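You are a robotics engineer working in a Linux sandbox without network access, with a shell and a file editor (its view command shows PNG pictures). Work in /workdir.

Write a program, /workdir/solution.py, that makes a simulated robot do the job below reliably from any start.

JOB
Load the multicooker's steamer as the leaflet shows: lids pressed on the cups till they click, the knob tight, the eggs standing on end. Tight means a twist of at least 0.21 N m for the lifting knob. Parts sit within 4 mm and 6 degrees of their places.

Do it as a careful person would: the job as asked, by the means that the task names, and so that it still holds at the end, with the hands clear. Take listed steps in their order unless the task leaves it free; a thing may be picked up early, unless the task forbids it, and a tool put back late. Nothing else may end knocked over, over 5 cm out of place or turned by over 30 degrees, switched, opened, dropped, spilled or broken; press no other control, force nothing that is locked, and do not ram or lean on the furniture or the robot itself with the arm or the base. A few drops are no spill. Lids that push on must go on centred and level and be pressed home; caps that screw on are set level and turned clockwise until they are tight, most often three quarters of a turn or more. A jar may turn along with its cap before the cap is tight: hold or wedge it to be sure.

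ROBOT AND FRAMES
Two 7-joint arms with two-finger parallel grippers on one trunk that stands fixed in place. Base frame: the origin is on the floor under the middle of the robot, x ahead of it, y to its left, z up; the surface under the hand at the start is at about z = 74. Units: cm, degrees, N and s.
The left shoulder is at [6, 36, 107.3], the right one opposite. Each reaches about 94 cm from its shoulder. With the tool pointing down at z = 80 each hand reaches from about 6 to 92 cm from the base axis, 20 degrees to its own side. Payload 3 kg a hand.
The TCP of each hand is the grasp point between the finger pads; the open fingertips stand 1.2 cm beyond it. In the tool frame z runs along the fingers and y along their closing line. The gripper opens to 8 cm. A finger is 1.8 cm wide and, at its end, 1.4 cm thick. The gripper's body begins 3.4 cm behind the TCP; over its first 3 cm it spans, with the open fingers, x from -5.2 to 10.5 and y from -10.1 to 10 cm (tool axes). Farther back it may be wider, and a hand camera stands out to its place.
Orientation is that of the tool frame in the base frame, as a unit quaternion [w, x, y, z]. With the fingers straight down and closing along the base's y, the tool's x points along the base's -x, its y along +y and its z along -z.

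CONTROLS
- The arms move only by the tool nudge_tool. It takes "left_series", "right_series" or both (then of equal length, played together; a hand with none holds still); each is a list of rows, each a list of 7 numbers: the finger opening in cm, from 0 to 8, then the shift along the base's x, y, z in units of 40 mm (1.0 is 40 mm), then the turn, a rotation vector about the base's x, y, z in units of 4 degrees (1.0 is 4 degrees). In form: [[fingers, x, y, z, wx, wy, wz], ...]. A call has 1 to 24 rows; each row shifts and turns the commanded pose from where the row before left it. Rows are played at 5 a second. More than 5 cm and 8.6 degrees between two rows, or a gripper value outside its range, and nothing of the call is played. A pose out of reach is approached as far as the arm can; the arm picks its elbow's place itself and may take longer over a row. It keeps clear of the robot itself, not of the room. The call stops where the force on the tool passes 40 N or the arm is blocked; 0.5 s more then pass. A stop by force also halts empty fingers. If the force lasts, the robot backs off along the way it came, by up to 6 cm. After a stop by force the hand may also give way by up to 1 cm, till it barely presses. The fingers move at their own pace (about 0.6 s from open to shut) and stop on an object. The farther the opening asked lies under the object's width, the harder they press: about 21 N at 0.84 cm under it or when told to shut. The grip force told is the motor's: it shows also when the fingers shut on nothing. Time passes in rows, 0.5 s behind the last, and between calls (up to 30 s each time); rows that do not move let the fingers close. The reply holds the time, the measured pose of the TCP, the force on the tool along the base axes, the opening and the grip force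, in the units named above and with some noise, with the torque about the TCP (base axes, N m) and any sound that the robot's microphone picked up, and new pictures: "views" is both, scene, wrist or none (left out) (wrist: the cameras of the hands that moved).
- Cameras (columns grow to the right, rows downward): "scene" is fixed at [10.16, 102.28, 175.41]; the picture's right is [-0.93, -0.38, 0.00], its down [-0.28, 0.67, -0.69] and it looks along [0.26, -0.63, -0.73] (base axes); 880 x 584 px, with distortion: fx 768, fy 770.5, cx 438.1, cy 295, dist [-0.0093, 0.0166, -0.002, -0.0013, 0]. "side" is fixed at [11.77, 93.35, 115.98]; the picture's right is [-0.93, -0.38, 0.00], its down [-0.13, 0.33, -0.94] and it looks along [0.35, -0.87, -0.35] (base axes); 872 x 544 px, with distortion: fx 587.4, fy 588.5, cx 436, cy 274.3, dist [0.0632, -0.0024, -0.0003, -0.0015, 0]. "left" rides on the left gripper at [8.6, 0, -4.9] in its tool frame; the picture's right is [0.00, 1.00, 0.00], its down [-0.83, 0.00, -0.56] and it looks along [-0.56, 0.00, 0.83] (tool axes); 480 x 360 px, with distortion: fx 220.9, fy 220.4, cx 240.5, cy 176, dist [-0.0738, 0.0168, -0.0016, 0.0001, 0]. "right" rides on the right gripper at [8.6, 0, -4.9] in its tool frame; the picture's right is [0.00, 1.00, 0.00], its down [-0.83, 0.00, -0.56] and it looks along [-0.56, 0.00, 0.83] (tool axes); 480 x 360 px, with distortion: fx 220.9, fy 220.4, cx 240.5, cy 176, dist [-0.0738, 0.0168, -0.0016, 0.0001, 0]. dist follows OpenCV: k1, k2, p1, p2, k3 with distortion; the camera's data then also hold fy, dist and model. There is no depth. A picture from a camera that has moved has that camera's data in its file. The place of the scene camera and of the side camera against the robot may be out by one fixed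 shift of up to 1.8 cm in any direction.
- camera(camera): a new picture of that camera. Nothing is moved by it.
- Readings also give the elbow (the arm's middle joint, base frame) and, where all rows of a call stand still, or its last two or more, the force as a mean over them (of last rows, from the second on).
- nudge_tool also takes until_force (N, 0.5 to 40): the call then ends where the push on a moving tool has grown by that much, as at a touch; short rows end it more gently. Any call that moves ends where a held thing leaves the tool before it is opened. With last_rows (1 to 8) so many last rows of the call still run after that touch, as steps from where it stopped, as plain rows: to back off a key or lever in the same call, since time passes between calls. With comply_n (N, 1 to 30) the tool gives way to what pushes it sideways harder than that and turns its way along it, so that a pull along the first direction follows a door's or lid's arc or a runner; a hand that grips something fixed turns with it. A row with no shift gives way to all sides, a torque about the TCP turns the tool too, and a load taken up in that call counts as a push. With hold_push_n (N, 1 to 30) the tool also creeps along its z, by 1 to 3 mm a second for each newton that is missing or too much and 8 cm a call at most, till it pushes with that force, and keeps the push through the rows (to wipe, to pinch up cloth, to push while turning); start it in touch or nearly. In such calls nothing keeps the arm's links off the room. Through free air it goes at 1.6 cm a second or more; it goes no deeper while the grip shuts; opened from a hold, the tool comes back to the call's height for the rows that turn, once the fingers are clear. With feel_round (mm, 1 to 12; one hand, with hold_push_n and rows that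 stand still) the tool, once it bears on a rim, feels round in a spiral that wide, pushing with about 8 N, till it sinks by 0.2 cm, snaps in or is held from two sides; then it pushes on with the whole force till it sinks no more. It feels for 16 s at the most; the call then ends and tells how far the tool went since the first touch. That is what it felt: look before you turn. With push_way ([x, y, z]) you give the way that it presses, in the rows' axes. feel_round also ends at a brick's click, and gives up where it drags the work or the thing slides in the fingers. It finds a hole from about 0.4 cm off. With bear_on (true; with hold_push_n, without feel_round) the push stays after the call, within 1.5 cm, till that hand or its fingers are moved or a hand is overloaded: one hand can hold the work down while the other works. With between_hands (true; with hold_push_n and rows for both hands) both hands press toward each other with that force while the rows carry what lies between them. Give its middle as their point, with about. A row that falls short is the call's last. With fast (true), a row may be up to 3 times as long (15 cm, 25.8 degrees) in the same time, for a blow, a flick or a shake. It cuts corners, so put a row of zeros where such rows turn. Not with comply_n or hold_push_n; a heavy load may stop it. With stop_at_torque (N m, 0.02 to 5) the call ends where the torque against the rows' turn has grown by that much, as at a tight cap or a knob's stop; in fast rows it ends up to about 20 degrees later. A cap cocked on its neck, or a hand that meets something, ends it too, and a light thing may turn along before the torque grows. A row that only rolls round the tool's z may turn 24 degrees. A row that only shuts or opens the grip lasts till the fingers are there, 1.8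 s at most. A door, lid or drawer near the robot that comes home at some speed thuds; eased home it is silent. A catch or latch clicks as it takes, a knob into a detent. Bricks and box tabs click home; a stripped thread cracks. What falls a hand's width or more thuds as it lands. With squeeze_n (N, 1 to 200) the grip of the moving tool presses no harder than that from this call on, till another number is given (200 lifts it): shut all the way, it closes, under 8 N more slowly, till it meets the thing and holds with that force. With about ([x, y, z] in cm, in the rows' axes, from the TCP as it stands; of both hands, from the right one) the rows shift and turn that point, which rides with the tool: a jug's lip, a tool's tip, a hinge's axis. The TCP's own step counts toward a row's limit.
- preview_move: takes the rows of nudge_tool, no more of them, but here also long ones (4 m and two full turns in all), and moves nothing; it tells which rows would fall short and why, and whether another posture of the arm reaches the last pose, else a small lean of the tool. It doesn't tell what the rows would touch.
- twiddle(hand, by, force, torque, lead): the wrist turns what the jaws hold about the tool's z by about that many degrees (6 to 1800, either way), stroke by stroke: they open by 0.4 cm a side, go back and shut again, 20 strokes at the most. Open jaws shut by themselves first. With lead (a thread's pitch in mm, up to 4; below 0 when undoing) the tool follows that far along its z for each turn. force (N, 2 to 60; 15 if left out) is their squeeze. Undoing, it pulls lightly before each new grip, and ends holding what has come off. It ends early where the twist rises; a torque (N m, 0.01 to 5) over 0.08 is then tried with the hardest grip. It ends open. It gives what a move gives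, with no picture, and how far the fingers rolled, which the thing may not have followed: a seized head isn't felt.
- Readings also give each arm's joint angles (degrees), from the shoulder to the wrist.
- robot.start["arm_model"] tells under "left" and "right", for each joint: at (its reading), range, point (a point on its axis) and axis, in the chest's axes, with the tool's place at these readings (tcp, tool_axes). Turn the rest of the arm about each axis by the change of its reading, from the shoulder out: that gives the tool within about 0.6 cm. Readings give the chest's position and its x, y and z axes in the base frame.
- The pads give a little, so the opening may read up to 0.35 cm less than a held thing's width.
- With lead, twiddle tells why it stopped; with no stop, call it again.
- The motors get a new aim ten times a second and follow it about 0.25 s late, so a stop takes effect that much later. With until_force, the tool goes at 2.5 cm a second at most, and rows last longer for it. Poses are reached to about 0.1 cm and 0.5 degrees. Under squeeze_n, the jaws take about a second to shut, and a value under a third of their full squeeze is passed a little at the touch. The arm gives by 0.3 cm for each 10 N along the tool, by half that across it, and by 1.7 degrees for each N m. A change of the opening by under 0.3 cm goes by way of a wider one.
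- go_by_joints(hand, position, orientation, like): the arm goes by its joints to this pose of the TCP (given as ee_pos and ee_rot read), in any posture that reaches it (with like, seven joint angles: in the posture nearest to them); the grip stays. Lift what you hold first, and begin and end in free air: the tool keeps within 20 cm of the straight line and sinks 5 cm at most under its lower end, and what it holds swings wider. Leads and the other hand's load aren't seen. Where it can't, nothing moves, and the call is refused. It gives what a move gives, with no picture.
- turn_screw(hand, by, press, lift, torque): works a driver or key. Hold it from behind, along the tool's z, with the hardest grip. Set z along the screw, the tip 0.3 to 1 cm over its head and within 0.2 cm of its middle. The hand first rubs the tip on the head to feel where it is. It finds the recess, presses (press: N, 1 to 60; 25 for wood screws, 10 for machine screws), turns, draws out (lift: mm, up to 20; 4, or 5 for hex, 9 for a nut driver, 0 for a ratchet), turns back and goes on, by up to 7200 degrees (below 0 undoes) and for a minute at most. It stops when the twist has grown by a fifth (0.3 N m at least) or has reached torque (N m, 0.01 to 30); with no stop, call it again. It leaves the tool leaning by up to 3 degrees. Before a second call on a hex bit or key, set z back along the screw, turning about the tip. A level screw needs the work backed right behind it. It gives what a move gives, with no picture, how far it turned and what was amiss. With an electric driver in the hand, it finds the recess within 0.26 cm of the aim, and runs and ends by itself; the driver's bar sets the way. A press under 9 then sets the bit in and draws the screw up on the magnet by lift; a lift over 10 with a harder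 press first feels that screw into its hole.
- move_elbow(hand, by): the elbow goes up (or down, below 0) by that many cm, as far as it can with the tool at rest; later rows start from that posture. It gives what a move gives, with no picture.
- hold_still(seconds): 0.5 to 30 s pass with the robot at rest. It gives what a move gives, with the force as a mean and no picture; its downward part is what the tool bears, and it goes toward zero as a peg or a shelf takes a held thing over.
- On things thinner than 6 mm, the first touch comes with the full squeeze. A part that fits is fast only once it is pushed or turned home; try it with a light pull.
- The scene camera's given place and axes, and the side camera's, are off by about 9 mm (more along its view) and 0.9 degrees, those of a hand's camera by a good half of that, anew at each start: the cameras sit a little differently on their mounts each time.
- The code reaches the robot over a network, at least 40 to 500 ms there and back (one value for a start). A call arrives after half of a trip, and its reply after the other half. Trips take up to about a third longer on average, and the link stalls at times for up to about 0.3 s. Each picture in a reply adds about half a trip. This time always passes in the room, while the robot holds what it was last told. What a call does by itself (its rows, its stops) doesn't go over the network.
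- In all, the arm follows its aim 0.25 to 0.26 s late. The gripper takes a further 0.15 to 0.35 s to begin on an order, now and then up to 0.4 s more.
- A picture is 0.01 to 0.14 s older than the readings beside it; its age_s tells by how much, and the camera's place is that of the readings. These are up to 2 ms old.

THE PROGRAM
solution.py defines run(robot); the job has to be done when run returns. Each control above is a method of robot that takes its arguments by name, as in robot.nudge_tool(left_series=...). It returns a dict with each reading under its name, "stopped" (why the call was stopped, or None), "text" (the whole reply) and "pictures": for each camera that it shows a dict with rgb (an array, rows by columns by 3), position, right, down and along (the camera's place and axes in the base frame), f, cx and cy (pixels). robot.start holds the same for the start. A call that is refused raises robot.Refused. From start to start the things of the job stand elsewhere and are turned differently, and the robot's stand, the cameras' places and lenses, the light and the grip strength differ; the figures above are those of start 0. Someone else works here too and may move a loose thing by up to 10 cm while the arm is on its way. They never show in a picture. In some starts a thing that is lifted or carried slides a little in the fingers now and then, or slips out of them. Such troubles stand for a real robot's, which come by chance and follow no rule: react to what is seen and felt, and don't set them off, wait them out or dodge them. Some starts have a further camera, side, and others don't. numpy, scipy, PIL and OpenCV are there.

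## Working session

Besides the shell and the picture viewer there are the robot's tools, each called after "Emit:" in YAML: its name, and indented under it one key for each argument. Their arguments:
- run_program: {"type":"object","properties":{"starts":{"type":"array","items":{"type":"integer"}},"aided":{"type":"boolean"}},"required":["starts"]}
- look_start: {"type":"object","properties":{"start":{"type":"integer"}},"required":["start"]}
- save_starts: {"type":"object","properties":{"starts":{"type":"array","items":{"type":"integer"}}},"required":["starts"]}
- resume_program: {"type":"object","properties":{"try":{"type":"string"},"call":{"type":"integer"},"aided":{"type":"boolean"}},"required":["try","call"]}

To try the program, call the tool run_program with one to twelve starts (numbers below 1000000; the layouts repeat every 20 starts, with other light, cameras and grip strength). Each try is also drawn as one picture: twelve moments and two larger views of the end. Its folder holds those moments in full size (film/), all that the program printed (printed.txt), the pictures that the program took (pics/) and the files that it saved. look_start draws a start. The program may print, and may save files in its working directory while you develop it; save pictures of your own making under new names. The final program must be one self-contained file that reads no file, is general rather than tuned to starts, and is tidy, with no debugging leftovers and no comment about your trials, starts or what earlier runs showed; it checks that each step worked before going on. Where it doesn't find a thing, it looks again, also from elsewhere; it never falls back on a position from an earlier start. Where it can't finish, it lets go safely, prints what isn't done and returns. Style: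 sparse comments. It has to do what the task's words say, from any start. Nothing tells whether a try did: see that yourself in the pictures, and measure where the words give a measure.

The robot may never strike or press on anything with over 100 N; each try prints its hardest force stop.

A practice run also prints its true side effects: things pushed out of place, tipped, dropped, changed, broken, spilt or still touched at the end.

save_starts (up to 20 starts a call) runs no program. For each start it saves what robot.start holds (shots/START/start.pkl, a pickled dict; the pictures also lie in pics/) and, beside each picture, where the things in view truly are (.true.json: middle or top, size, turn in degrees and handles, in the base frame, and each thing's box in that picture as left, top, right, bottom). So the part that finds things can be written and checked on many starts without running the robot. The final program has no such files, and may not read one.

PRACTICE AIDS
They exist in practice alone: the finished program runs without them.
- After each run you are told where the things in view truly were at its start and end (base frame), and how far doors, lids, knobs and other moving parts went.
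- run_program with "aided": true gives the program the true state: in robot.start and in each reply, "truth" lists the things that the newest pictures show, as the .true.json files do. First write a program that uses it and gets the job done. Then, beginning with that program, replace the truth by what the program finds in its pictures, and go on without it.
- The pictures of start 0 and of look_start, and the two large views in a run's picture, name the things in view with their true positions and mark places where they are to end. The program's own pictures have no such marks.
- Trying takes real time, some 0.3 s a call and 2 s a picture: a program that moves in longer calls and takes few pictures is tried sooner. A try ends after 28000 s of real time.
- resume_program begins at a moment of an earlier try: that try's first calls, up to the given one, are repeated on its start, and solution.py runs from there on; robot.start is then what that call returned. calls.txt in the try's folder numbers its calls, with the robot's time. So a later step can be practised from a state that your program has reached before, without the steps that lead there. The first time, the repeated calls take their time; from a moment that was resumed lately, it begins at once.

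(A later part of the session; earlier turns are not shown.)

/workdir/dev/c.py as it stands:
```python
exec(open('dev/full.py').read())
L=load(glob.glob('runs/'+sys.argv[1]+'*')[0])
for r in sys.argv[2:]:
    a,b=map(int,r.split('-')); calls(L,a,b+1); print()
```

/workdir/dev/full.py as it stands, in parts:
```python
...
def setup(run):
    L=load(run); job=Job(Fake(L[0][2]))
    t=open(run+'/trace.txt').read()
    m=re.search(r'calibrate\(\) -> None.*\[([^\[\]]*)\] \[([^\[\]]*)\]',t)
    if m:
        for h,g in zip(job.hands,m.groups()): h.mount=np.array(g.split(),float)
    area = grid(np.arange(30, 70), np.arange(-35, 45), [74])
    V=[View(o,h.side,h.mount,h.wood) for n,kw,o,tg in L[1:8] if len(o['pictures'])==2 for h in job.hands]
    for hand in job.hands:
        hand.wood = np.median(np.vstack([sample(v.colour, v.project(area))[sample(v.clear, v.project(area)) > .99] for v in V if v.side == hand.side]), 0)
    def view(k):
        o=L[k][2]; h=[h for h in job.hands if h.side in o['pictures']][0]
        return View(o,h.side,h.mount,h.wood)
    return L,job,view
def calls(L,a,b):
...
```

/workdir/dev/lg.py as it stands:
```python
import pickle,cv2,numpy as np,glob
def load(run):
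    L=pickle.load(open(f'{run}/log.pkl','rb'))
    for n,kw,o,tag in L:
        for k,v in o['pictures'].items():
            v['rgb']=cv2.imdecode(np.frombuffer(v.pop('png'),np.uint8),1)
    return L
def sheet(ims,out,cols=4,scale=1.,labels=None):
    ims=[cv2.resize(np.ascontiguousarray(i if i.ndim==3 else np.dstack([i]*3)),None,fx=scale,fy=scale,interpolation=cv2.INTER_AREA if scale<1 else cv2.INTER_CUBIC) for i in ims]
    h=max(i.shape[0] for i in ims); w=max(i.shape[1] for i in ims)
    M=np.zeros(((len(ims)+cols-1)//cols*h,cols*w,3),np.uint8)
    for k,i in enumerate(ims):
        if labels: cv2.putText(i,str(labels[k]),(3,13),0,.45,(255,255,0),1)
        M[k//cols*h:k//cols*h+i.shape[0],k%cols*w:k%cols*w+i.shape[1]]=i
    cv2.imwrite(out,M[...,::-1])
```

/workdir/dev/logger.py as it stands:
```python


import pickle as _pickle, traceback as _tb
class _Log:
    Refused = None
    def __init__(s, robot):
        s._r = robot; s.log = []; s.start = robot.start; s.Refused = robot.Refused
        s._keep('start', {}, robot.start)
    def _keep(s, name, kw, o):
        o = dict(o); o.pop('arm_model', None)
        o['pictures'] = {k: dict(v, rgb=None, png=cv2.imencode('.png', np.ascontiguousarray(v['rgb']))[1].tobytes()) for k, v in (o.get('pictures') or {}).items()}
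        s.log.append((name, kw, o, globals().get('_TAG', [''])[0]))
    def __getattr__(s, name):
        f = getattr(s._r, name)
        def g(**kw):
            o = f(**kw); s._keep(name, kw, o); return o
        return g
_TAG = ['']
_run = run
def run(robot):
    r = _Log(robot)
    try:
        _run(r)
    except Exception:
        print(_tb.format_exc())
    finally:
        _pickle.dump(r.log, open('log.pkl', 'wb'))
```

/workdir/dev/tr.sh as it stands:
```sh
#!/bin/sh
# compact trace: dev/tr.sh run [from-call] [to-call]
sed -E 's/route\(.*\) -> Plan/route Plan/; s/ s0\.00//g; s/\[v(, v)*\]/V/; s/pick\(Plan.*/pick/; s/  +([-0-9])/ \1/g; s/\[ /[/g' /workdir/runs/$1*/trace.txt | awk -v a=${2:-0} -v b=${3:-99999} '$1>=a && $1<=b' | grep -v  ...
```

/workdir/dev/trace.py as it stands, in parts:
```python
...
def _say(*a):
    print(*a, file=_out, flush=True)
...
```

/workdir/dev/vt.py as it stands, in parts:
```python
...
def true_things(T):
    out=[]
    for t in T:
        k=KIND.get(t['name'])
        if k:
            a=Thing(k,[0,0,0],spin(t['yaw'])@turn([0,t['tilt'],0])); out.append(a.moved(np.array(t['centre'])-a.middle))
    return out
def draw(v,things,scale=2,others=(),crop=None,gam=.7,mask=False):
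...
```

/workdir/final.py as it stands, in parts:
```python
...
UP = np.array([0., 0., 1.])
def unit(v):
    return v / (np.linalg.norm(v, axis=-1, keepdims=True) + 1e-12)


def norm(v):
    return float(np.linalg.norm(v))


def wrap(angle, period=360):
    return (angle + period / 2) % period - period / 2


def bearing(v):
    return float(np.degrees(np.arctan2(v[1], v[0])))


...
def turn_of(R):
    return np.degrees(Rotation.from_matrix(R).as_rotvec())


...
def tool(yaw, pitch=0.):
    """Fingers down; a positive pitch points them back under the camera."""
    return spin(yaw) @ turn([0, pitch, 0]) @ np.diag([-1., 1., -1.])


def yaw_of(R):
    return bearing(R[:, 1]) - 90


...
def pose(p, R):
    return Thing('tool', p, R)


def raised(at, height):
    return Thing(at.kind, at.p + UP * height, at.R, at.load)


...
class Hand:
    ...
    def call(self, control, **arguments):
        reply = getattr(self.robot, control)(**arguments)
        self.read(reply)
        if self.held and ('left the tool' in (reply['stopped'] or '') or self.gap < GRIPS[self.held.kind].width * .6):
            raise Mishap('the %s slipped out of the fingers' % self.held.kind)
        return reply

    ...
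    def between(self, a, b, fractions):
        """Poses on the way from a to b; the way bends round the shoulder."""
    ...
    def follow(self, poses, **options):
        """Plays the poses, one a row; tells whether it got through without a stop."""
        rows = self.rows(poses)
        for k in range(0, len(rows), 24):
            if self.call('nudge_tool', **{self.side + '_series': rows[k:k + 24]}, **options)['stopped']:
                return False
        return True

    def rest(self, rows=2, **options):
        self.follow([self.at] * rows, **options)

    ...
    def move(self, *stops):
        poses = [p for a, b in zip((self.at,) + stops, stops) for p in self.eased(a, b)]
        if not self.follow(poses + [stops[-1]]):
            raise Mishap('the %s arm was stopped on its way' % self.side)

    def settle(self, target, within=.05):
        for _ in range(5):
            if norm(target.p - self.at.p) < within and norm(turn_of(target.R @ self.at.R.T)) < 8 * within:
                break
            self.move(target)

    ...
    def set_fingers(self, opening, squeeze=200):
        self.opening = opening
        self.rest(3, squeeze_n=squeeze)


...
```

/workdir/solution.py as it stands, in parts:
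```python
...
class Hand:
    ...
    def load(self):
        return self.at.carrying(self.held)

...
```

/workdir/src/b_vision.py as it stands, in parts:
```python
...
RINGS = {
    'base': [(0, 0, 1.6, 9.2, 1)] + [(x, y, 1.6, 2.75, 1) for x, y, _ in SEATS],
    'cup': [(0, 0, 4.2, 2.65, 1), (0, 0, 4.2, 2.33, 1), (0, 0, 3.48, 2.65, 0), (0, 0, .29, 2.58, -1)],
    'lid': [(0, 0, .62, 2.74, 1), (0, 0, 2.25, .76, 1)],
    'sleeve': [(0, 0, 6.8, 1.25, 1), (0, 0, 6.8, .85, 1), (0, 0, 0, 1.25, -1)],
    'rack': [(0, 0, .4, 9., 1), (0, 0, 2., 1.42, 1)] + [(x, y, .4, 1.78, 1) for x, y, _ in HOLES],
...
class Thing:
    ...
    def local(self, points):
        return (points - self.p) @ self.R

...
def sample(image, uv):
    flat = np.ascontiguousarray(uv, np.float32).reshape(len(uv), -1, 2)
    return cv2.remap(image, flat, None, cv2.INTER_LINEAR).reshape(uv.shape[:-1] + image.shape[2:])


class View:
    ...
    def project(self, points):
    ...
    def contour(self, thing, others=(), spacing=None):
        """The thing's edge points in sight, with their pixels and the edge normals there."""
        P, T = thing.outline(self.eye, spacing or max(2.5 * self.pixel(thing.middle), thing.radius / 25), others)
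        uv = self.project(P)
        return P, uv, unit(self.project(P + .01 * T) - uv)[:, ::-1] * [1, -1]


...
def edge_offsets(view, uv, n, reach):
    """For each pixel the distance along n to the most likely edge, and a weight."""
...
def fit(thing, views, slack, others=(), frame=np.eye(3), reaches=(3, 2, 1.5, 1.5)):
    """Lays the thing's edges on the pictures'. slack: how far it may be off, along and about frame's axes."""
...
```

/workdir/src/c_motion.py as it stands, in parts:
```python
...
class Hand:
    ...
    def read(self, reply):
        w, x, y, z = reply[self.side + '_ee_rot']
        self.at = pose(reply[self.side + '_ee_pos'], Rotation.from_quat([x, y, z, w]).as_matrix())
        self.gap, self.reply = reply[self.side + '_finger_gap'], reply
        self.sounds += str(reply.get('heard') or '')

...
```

View /workdir/view/a.png

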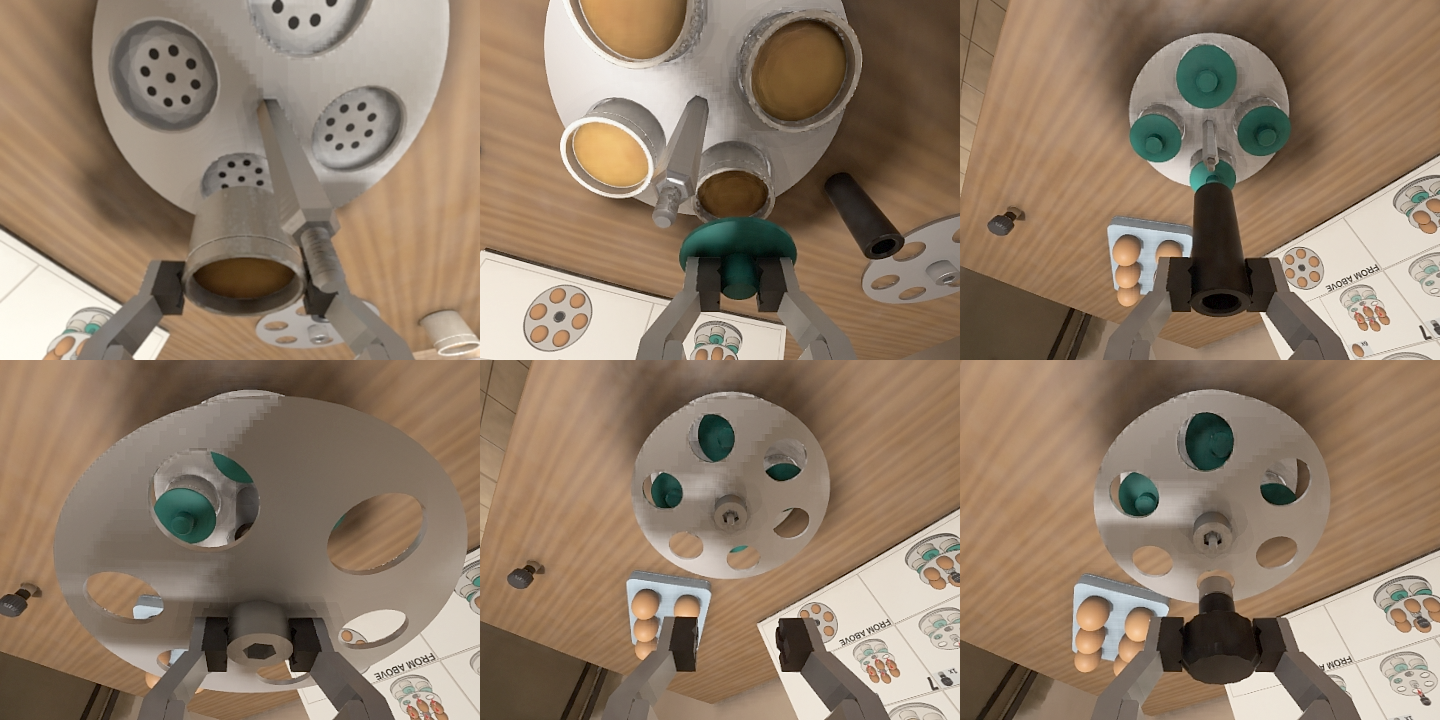

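```bash
cd /workdir
cat > dev/exp1.py <<'EOF'

def _run(robot):
    h = Hand(robot, 'left')
    R = tool(bearing(np.array([55.15, 8.62]) - [49.48, 6.05]) + 180)
    R = tool(yaw_of(R) if abs(wrap(yaw_of(R) - yaw_of(h.at.R))) < 90 else yaw_of(R) + 180)
    p = np.array([55.15, 8.62, 84.75])
    h.opening = 5.6
    h.move(pose(p + UP * 4, R)); h.settle(pose(p + UP * 4, R), .1); h.move(pose(p, R)); h.settle(pose(p, R), .05)
    h.set_fingers(0., 10)
    p0 = h.at.p.copy()
    def state():
        h.rest(3, views='wrist')
        T = h.reply['truth']
        e = min((t for t in T if t['name'] == 'brown egg'), key=lambda t: norm(t['centre'] - p))
        r = [t for t in T if t['name'] == 'egg rack'][0]
        return '%s rot%s F%s egg%s t%s rack%s %s' % (h.at.p - p0, turn_of(h.at.R @ R.T).round(1), np.array(h.reply['left_mean force']), e['centre'], e['tilt'], r['centre'][:2], r['yaw'])
    _say('zero', state())
    for method in range(5):
        for d in ([0, 0], [.25, 0], [0, .25], [-.18, -.18]):
            top = pose(p0 + [d[0], d[1], 1.2], R)
            h.move(raised(h.at, 1.2), top); h.settle(top, .06)
            t0 = h.reply['clock']
            down = h.between(h.at, raised(top, -1.5), np.arange(1, 16) / 15)
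            if method == 0: h.follow(down, until_force=2)
            if method == 1: h.follow(down, until_force=4, comply_n=1)
            if method == 2:
                h.follow(down, until_force=2); h.rest(12, comply_n=1, hold_push_n=4)
            if method == 3:
                h.follow(down[:13], comply_n=1)
            if method == 4:
                h.follow(down, until_force=2)
                for k in range(5):
                    h.follow([raised(h.at, -.1)] * 4)
                    F = np.array(h.reply['left_mean force'])
                    _say('     ', h.at.p - p0, F)
                    if F[2] > 2 and norm(F[:2]) < .35 * F[2]: break
                    h.follow([pose(h.at.p + np.clip(F * [.04, .04, 0], -.12, .12), h.at.R)] * 2)
            s = (h.reply['stopped'] or '')[:18]; t1 = h.reply['clock']
            _say(method, d, '%.0fs' % (t1 - t0), s, state())
EOF
cat final.py dev/logger.py dev/trace.py dev/exp1.py > solution.py
```

```text
(no output)
```

Emit:
resume_program:
  try: "runs/017_start2"
  call: 345
  aided: true

```text
start 2: the program ran to its end; ended at 1240 s after 161 calls; force stops 0; side effects: st egg3 is still touched; picture: runs/018_start2/film.png
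truly, at the start (base frame, cm): steamer base middle [49.6, 5.9, 79.7], turned -90.0 degrees; pudding cup middle [40.8, 47.6, 76.1], turned 49.0 degrees; pudding cup middle [31.9, 32.6, 76.1], turned 89.0 degrees; pudding cup middle [33.5, 7.9, 76.1], turned 120.0 degrees; pudding cup middle [33.0, 20.3, 76.1], turned -86.0 degrees; spacer sleeve middle [52.0, 19.3, 77.4], turned 33.0 degrees; egg rack middle [57.5, 38.9, 75.0], turned 81.0 degrees; brown egg middle [52.9, -17.7, 77.5], turned -59.0 degrees; brown egg middle [56.3, -23.5, 77.5], turned -59.0 degrees; brown egg middle [59.8, -29.4, 77.5], turned -59.0 degrees; brown egg middle [58.7, -14.2, 77.5], turned -59.0 degrees; brown egg middle [62.2, -20.1, 77.5], turned -59.0 degrees; brown egg middle [65.7, -25.9, 77.5], turned -59.0 degrees; cup lid middle [29.3, -3.8, 75.1], turned -139.0 degrees; cup lid middle [32.3, -16.2, 75.1], turned -72.0 degrees; cup lid middle [40.7, -9.5, 75.1], turned 0.0 degrees
truly, at the end (base frame, cm): steamer base middle [49.6, 5.9, 79.7], turned -91.0 degrees; pudding cup middle [45.7, 10.0, 76.5], turned 29.0 degrees; pudding cup middle [45.6, 2.1, 76.5], turned 9.0 degrees; pudding cup middle [53.7, 9.8, 76.5], turned 118.0 degrees; pudding cup middle [53.6, 1.9, 76.5], turned -56.0 degrees; spacer sleeve middle [49.6, 5.9, 79.0], turned 24.0 degrees; egg rack middle [49.6, 5.9, 83.4], turned 29.0 degrees; brown egg middle [52.9, -17.7, 77.5], turned -59.0 degrees; brown egg middle [56.3, -23.6, 77.5], turned -59.0 degrees; brown egg middle [59.8, -29.4, 77.5], turned -59.0 degrees; brown egg middle [55.0, 8.9, 84.2], turned 37.0 degrees; brown egg middle [62.2, -20.1, 77.5], turned -59.0 degrees; brown egg middle [65.6, -25.9, 77.5], turned -59.0 degrees; cup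 lid middle [53.7, 9.8, 79.2], turned -49.0 degrees; cup lid middle [45.8, 10.0, 79.3], turned -13.0 degrees; cup lid middle [53.6, 1.9, 79.2], turned -4.0 degrees
```

```bash
cd /workdir; cat runs/018*/trace.txt | sed -E 's/  +/ /g'; sed -n 344,348p runs/017_start2/calls.txt | cut -c1-100
```

```text
zero [0. 0. 0.] rot[ 0.1 0.2 -0. ] F[-0.66 4.65 1.19] egg[55.0, 8.9, 84.2] t3 rack[49.6, 5.9] 29.0
0 [0, 0] 4s stopped in row 14 [-0.01 -0.01 0. ] rot[ 0.2 -0.1 -0. ] F[ 2.01 0.71 -0.02] egg[55.0, 8.9, 84.2] t3 rack[49.6, 5.9] 29.0
0 [0.25, 0] 3s stopped in row 10 [ 0.18 -0.01 0.35] rot[-0.2 -0.2 -0. ] F[-0.25 0.02 -0.3 ] egg[55.2, 8.9, 84.5] t3 rack[49.6, 5.9] 29.0
0 [0, 0.25] 4s stopped in row 13 [0. 0.11 0.16] rot[-0.3 -0.2 -0.1] F[-0.7 -2.3 -0.07] egg[55.0, 9.0, 84.4] t3 rack[49.6, 5.9] 29.0
0 [-0.18, -0.18] 3s stopped in row 10 [-0.22 -0.1 0.38] rot[ 0.2 -0.1 -0. ] F[ 0.42 0.34 -0.25] egg[54.8, 8.8, 84.6] t3 rack[49.6, 5.9] 29.0
1 [0, 0] 4s stopped in row 15 [-0.01 0.01 -0.02] rot[0.1 0.1 0.1] F[-0.08 -0.02 0.01] egg[55.0, 8.9, 84.2] t3 rack[49.6, 5.9] 29.0
1 [0.25, 0] 3s stopped in row 11 [0.2 0. 0.32] rot[-0.4 -0.1 0.1] F[-0.56 0.1 -0.33] egg[55.2, 8.9, 84.5] t3 rack[49.6, 5.9] 29.0
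1 [0, 0.25] 3s stopped in row 13 [-0.01 0.13 0.17] rot[0. 0. 0.1] F[-0.15 -0.5 -0.04] egg[55.0, 9.0, 84.4] t3 rack[49.6, 5.9] 29.0
1 [-0.18, -0.18] 3s stopped in row 12 [-0.1 -0.13 0.28] rot[0. 0. 0.1] F[ 0.35 0.38 -0.23] egg[54.9, 8.8, 84.5] t3 rack[49.6, 5.9] 29.0
2 [0, 0] 7s [ 0.02 0. -0.05] rot[0. 0. 0.1] F[0.13 0.36 3.15] egg[55.0, 8.9, 84.2] t3 rack[49.6, 5.9] 29.0
2 [0.25, 0] 6s [ 0.03 0.01 -0.02] rot[0. 0. 0.1] F[-1.63 0.34 1.4 ] egg[55.0, 8.9, 84.2] t3 rack[49.6, 5.9] 29.0
2 [0, 0.25] 7s [ 0.01 0.01 -0.01] rot[ 0. 0. -0.3] F[-0.64 -0.73 3.11] egg[55.0, 8.9, 84.2] t3 rack[49.6, 5.9] 29.0
2 [-0.18, -0.18] 6s [ 0. 0.01 -0.01] rot[ 0. -0.1 0.1] F[0.2 0.9 3.05] egg[55.0, 8.9, 84.2] t3 rack[49.6, 5.9] 29.0
3 [0, 0] 4s [ 0.01 0.01 -0.04] rot[ 0.1 0.2 -0.3] F[ 0.34 -0.02 0.18] egg[55.0, 8.9, 84.2] t3 rack[49.6, 5.9] 29.0
3 [0.25, 0] 4s [ 0.05 -0.01 0.02] rot[-0.1 -0. 0.2] F[-2.86 0.68 2.76] egg[55.1, 8.9, 84.2] t3 rack[49.6, 5.9] 29.0
3 [0, 0.25] 4s [0.02 0.03 0. ] rot[0. 0.5 0.1] F[-0.47 -2.53 1.49] egg[55.0, 8.9, 84.2] t3 rack[49.6, 5.9] 29.0
3 [-0.18, -0.18] 4s [-0.02 -0.03 0.03] rot[ 0. -0.2 -0. ] F[2.25 2.87 2.46] egg[55.0, 8.9, 84.2] t3 rack[49.6, 5.9] 29.0
 [-0.01 -0.01 -0.01] [-0.92 0.31 2.03]
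 [-0.01 -0.01 -0.01] [-1.15 0.59 5.12]
4 [0, 0] 9s [-0.01 -0.02 -0.01] rot[ 0.1 -0.1 -0.1] F[-1.02 0.56 5.17] egg[55.0, 8.9, 84.2] t5 rack[49.6, 5.9] 29.0
 [0.2 0. 0.29] [-2.6 -0.48 0.35]
 [0.11 0.01 0.16] [-1.89 -0.18 1.03]
 [ 0.06 -0.02 0.06] [-1.22 0.41 0.43]
 [ 0. -0.02 -0.02] [0.99 0.93 1.18]
 [ 0.02 -0.01 -0.02] [-3.33 -0.19 2.82]
4 [0.25, 0] 18s [ 0.01 -0.02 -0.02] rot[0.1 0.1 0.2] F[2.12 1.15 2.75] egg[55.0, 8.9, 84.2] t4 rack[49.7, 5.9] 29.0
 [-0.04 0.21 0.32] [ 1.04 -2.83 1.45]
 [-0.02 0.12 0.21] [ 0.81 -1.4 1.21]
 [-0.02 0.11 0.17] [ 0.84 -1.5 1.28]
 [0. 0.03 0.02] [ 0.18 -3.13 1.76]
 [ 0.01 0.01 -0.05] [-2.95 1.97 5.46]
4 [0, 0.25] 18s [ 0. 0.01 -0.05] rot[0.1 0.2 0.3] F[0.42 0.44 4.5 ] egg[55.0, 8.9, 84.2] t4 rack[49.7, 5.9] 29.0
 [-0.12 -0.15 0.33] [1.56 2.32 1.37]
 [-0.13 -0.05 0.23] [1.54 0.14 0.72]
 [-0.08 -0.05 0.12] [1.4 0.4 0.59]
 [ 0. -0.02 -0.01] [1.53 1.21 1.09]
 [ 0.01 -0.02 -0.03] [0.49 1. 2.44]
4 [-0.18, -0.18] 18s [ 0.02 -0.02 -0.03] rot[-0. 0.1 -0. ] F[-2.28 -0.09 3.68] egg[55.0, 8.9, 84.2] t4 rack[49.6, 5.9] 29.0
344 934.3 s nudge_tool
345 935.4 s nudge_tool
346 943.3 s preview_move
347 943.7 s preview_move
348 944.1 s preview_move
```

```bash
cd /workdir && ls -l --time-style=full-iso runs/018*/ runs/017_start2 | awk '{print $7,$9}'; ls -l --time-style=full-iso runs/017_start2/pics | awk '{print $7,$9}' | sed -n '2p;$p'; ls -l --time-style=full-iso runs/013_start*/{film.png,log.pkl} | awk '{print $7,$9}' | cut -c1-8,19-; nproc; uptime
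```

```text
 
 
00:00:00.000000000 calls.txt
18:27:00.870643985 film
00:00:00.000000000 film.png
18:25:45.586643985 log.pkl
18:25:45.038643985 pics
18:08:43.754782354 printed.txt
17:56:56.846757638 solution.py
18:25:45.554643985 trace.txt
 
 
 
00:00:00.000000000 calls.txt
18:59:27.126643985 film
00:00:00.000000000 film.png
18:57:48.514643985 log.pkl
18:57:48.479827404 pics
18:33:36.876184713 printed.txt
18:33:36.395877603 solution.py
18:57:48.502643985 trace.txt
00:00:00.000000000 000_left.json
00:00:00.000000000 520_right.png
00:00:00 runs/013_start0/film.png
17:22:02 runs/013_start0/log.pkl
00:00:00 runs/013_start1/film.png
17:21:36 runs/013_start1/log.pkl
00:00:00 runs/013_start2/film.png
17:22:09 runs/013_start2/log.pkl
00:00:00 runs/013_start3/film.png
17:21:34 runs/013_start3/log.pkl
00:00:00 runs/013_start4/film.png
17:22:00 runs/013_start4/log.pkl
00:00:00 runs/013_start5/film.png
17:22:25 runs/013_start5/log.pkl
00:00:00 runs/013_start6/film.png
17:22:04 runs/013_start6/log.pkl
00:00:00 runs/013_start7/film.png
17:21:38 runs/013_start7/log.pkl
00:00:00 runs/013_start8/film.png
17:21:36 runs/013_start8/log.pkl
00:00:00 runs/013_start9/film.png
17:22:23 runs/013_start9/log.pkl
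2
 19:01:37 up  2:42,  0 users,  load average: 0.02, 0.03, 0.00
```

```bash
cd /workdir
cat > dev/t18.py <<'EOF'
exec(open('dev/full.py').read())
L,job,view=setup('runs/017_start2')
P=[k for k in range(29,len(L)) if L[k][2]['pictures'] and len(L[k][2]['pictures'])==1]
T=true_things(L[468][2]['truth']); eggs=[t for t in T if t.kind=='egg']; rack=[t for t in T if t.kind=='rack']
knob=Thing('knob',[49.5,6.0,84.4])
for e in eggs:
    res=[];V=[]
    for k in P:
        if k<345: continue
        TT=true_things(L[k][2]['truth'])
        if not any(t.kind=='egg' and norm(t.middle-e.middle)<.3 for t in TT): continue
        v=view(k); oth=[t for t in TT if norm(t.middle-e.middle)>.3]+[knob]
        up=Thing('egg',e.middle-UP*2.85)
        Pp,uv,n=v.contour(up,oth)
        if len(Pp)<20 or sample(v.clear,uv).sum()<25 or norm(v.eye-e.middle)>25: continue
        f=fit(up,[v],[.05,.05,.03,10,10,0],oth,reaches=(3,2,1.5,1.5))
        res.append('%d:%s'%(k,np.degrees(f.R[:2,2]).round(0))); V.append(v)
    oth=[t for t in T if t is not e]+[knob]
    f=fit(up,V,[.05,.05,.03,10,10,0],oth)
    print('true %.0f'%e.tilt,'all',np.degrees(f.R[:2,2]).round(1),*res)
# ring tuning: residual of each ring's radius and height
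for kind in ('lid','cup','sleeve','rack'):
    for i,ring in enumerate(RINGS[kind][:4]):
        A=[];b=[]
        for k in P:
            TT=true_things(L[k][2]['truth']); v=view(k)
            for t in TT:
                if t.kind!=kind or t.tilt>.5 or norm(t.middle-v.eye)>26: continue
                Pp,uv,n=v.contour(t,[o for o in TT if o is not t])
                if not len(Pp): continue
                q=t.local(Pp); rad=q[:,:2]-ring[:2]
                m=(abs(np.linalg.norm(rad,axis=1)-ring[3])<.003)&(abs(q[:,2]-ring[2])<.003)
                if m.sum()<5: continue
                off,w=edge_offsets(v,uv[m],n[m],2.5)
                out=np.c_[unit(rad[m]),np.zeros(m.sum())]@t.R.T
                J=np.c_[((v.project(Pp[m]+.01*out)-uv[m])*n[m]).sum(1),((v.project(Pp[m]+.01*UP)-uv[m])*n[m]).sum(1)]/.01
                A.append(np.c_[J,w]);b.append(off)
        A=np.vstack(A);b=np.concatenate(b);w=A[:,2]
        x=least_squares(lambda x:w*(A[:,:2]@x-b),[0,0],loss='cauchy',f_scale=.5).x
        print(kind,ring,'dr,dz',x.round(3),'n',len(b),'w',w.mean().round(2),'res',np.median(abs(A[:,:2]@x-b)[w>.3]).round(2))
ims=[]
for k in (136,139,154,204,294,299): 
    while not L[k][2]['pictures']: k+=1
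    v=view(k); TT=true_things(L[k][2]['truth']); ims.append(draw(v,[],3,crop=(v.tool.p*[1,1,0]+[0,0,76 if k not in(154,204) else 79],200)))
sheet(ims,'view/a.png',3,1)
EOF
python3 dev/t18.py | sed -E 's/  +/ /g; s/\. / /g; s/\.\]/]/g'
```

```text
true 7 all [ 5 -4.1] 378:[ 6 -9] 405:[-0 2] 424:[3 1]
true 0 all [-1.7 1.8] 405:[-6 2] 445:[2 1]
true 3 all [-0.6 1.9] 424:[5 0] 436:[-2 4] 445:[-0 6] 459:[-2 2] 468:[7 0]
true 1 all [-3.8 -1 ] 345:[-5 -3] 378:[ 2 -1] 405:[-1 5] 424:[-1 -1] 445:[-0 3]
true 6 all [-0.6 5.7] 445:[-2 9] 459:[-2 -1] 468:[3 3]
true 1 all [0.4 0.3] 468:[0 0]
lid (0, 0, 0.62, 2.74, 1) dr,dz [0.04 0.09] n 6829 w 0.48 res 0.54
lid (0, 0, 2.25, 0.76, 1) dr,dz [-0.01 0.06] n 1904 w 0.34 res 0.8
cup (0, 0, 4.2, 2.65, 1) dr,dz [-0.01 -0.04] n 6202 w 0.45 res 0.6
cup (0, 0, 4.2, 2.33, 1) dr,dz [ 0.02 -0.07] n 5452 w 0.51 res 0.55
cup (0, 0, 3.48, 2.65, 0) dr,dz [-0.03 -0.07] n 3709 w 0.45 res 0.81
cup (0, 0, 0.29, 2.58, -1) dr,dz [0.05 0.02] n 671 w 0.68 res 0.35
sleeve (0, 0, 6.8, 1.25, 1) dr,dz [-0.05 -0.01] n 923 w 0.5 res 0.35
sleeve (0, 0, 6.8, 0.85, 1) dr,dz [-0.01 -0 ] n 619 w 0.52 res 0.33
sleeve (0, 0, 0, 1.25, -1) dr,dz [-0 0.04] n 424 w 0.65 res 0.18
rack (0, 0, 0.4, 9.0, 1) dr,dz [-0 -0.02] n 3230 w 0.54 res 0.5
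rack (0, 0, 2.0, 1.42, 1) dr,dz [-0.03 0 ] n 500 w 0.44 res 0.56
rack (np.float64(6.2), np.float64(0.0), 0.4, 1.78, 1) dr,dz [-0.01 0.03] n 341 w 0.53 res 0.49
rack (np.float64(3.100000000000001), np.float64(5.36935750346352), 0.4, 1.78, 1) dr,dz [-0.04 0.01] n 420 w 0.55 res 0.7
```

View /workdir/view/a.png

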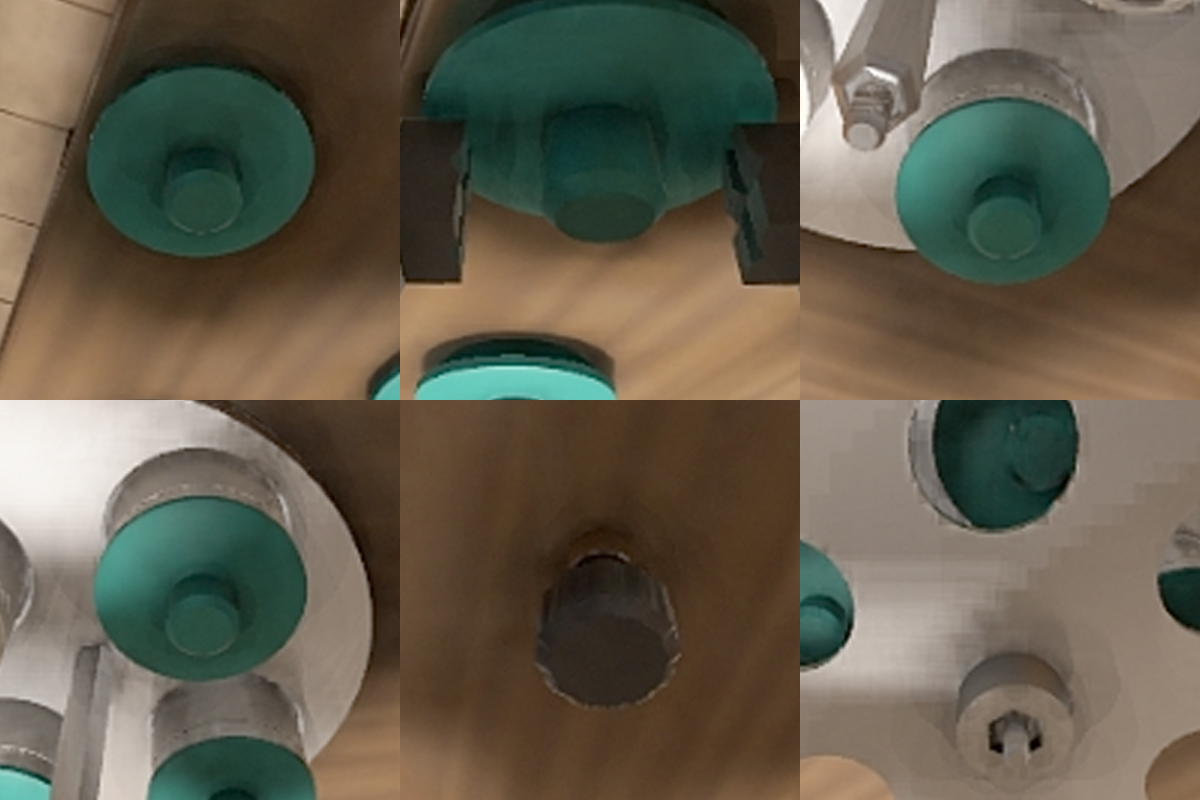

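```bash
cd /workdir && cat > dev/t19.py <<'EOF'
exec(open('dev/full.py').read())
L=load('runs/017_start2')
for side in ('left','right'):
    A=[]
    for n,kw,o,t in L:
        if n=='preview_move': continue
        w,x,y,z=o[side+'_ee_rot']; R=Rotation.from_quat([x,y,z,w]).as_matrix()
        q=o[side+'_joint angles']; A.append([wrap(yaw_of(R)),*q])
    A=np.array(A)
    for s in (1,-1):
        for u in (1,-1):
            e=wrap(A[:,0]-(s*A[:,7]+u*(A[:,1]+A[:,3]))); print(side,s,u,np.percentile(e,[0,5,50,95,100]))
    print(A[:,1:].min(0),A[:,1:].max(0))
import pickle
S=pickle.load(open('shots/2/start.pkl','rb'))
for side in ('left','right'):
    m=S['arm_model'][side]; print({k:(v if k!='joints' else [(j['range'],j['axis']) for j in v]) for k,v in m.items()} if isinstance(m,dict) else m)
EOF
python3 dev/t19.py | cut -c1-600; grep -l stop_at_torque runs/*/solution.py | head; grep -h -i -B1 -A3 "torque" runs/009*/printed.txt runs/01[012]*/printed.txt | cut -c1-250 | head -40
```

```text
left 1 1 [-154.6  -131.49  -49.21   80.69   80.79]
left 1 -1 [-24.98 -18.02  -6.33   2.74  16.38]
left -1 1 [-165.87 -146.14    3.93  117.14  167.54]
left -1 -1 [-129.16  -94.35   -0.71   88.19  101.51]
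[ -41.1  -37.5  -17.5   77.7  -34.7    5.5 -206.8] [ 46.6  57.4  57.3 165.8  16.7  82.2  52.5]
right 1 1 [-144.87  -78.05    4.18  104.04  129.66]
right 1 -1 [-179.46 -149.52  -76.42  107.94  179.76]
right -1 1 [-5.63 -2.92 -2.72 32.14 40.11]
right -1 -1 [-83.62 -83.52 -83.42 130.01 148.75]
[-45.5 -37.9 -19.1  68.3 -47.4  15.1 -57.2] [ 39.4  53.7  64.3 159.1  12.9  95.9  88.3]
{'at': [14.74, -3.03, 5.57, 122.51, 0.34, 60.51, 20.13], 'range': [[-164.0, 164.0], [-99.0, 99.0], [-164.0, 164.0], [6.0, 174.0], [-164.0, 164.0], [-33.0, 179.0], [-209.0, 119.0]], 'point': [[6.0, 36.0, 0.0], [6.0, 36.0, 0.0], [4.38, 36.43, 31.56], [12.11, 33.56, 31.99], [47.29, 20.61, 20.27], [47.29, 20.61, 20.27], [55.55, 17.58, 9.57]], 'axis': [[0.0, 0.0, -1.0], [0.2544, 0.9671, 0.0], [0.0511, -0.0135, -0.9986], [0.347, 0.9379, 0.0051], [-0.8172, 0.2997, 0.4923], [0.3443, 0.9389, 0.0], [0.0, 0.0, 1.0]], 'slides': [False, False, False, False, False, False, False], 'tcp': [55.55, 17.58, -0.43
{'at': [-0.23, -6.54, 3.41, 124.87, 0.44, 61.65, 2.94], 'range': [[-164.0, 164.0], [-99.0, 99.0], [-164.0, 164.0], [6.0, 174.0], [-164.0, 164.0], [-33.0, 179.0], [-209.0, 119.0]], 'point': [[6.0, -36.0, 0.0], [6.0, -36.0, 0.0], [2.4, -35.99, 31.39], [10.59, -35.53, 32.33], [48.25, -33.53, 21.36], [48.25, -33.53, 21.36], [57.03, -33.08, 10.66]], 'axis': [[0.0, 0.0, 1.0], [0.0041, 1.0, 0.0], [-0.1139, 0.0005, 0.9935], [-0.055, 0.9985, -0.0068], [0.879, 0.0452, -0.4748], [-0.0513, 0.9987, 0.0], [0.0, 0.0, -1.0]], 'slides': [False, False, False, False, False, False, False], 'tcp': [57.03, -33.08, 
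runs/010_start0/solution.py
## look [49.75, 4.14, 88.12] yaw -61.2 [-0.1, -0.08, -0.25] [-0.02, -0.02, 0.04] 4.83 0.2  None 474.1 [([49.8, 4.1, 79.7], -42.0)]
## tw [49.81, 4.11, 87.97] yaw 67.6 [-0.14, 0.17, -0.13] [-0.01, 0.0, -0.01] 4.83 0.0 the twist at the wrist rose to the torque asked for None 545.9 [([49.8, 4.1, 79.7], -42.0)]
{'stopped': 'the twist at the wrist rose to the torque asked for', 'clock': 545.9, 'fingers rolled': 641.0, 'strokes': 7}
## look [49.81, 4.11, 87.97] yaw 67.6 [-0.06, -0.29, -0.13] [0.02, -0.02, 0.03] 4.83 0.0  None 546.8 [([49.8, 4.1, 79.7], -42.0)]
## end [49.81, 4.12, 87.97] yaw 67.6 [-0.16, -0.03, -0.28] [0.02, 0.04, -0.01] 3.12 20.9  None 549.2 [([49.8, 4.1, 79.7], -42.0)]
## more [49.81, 4.12, 87.97] yaw 67.0 [0.25, -0.42, -0.05] [0.03, 0.01, 0.28] 3.12 21.0  None 550.7 [([49.8, 4.1, 79.7], -42.0)]
```

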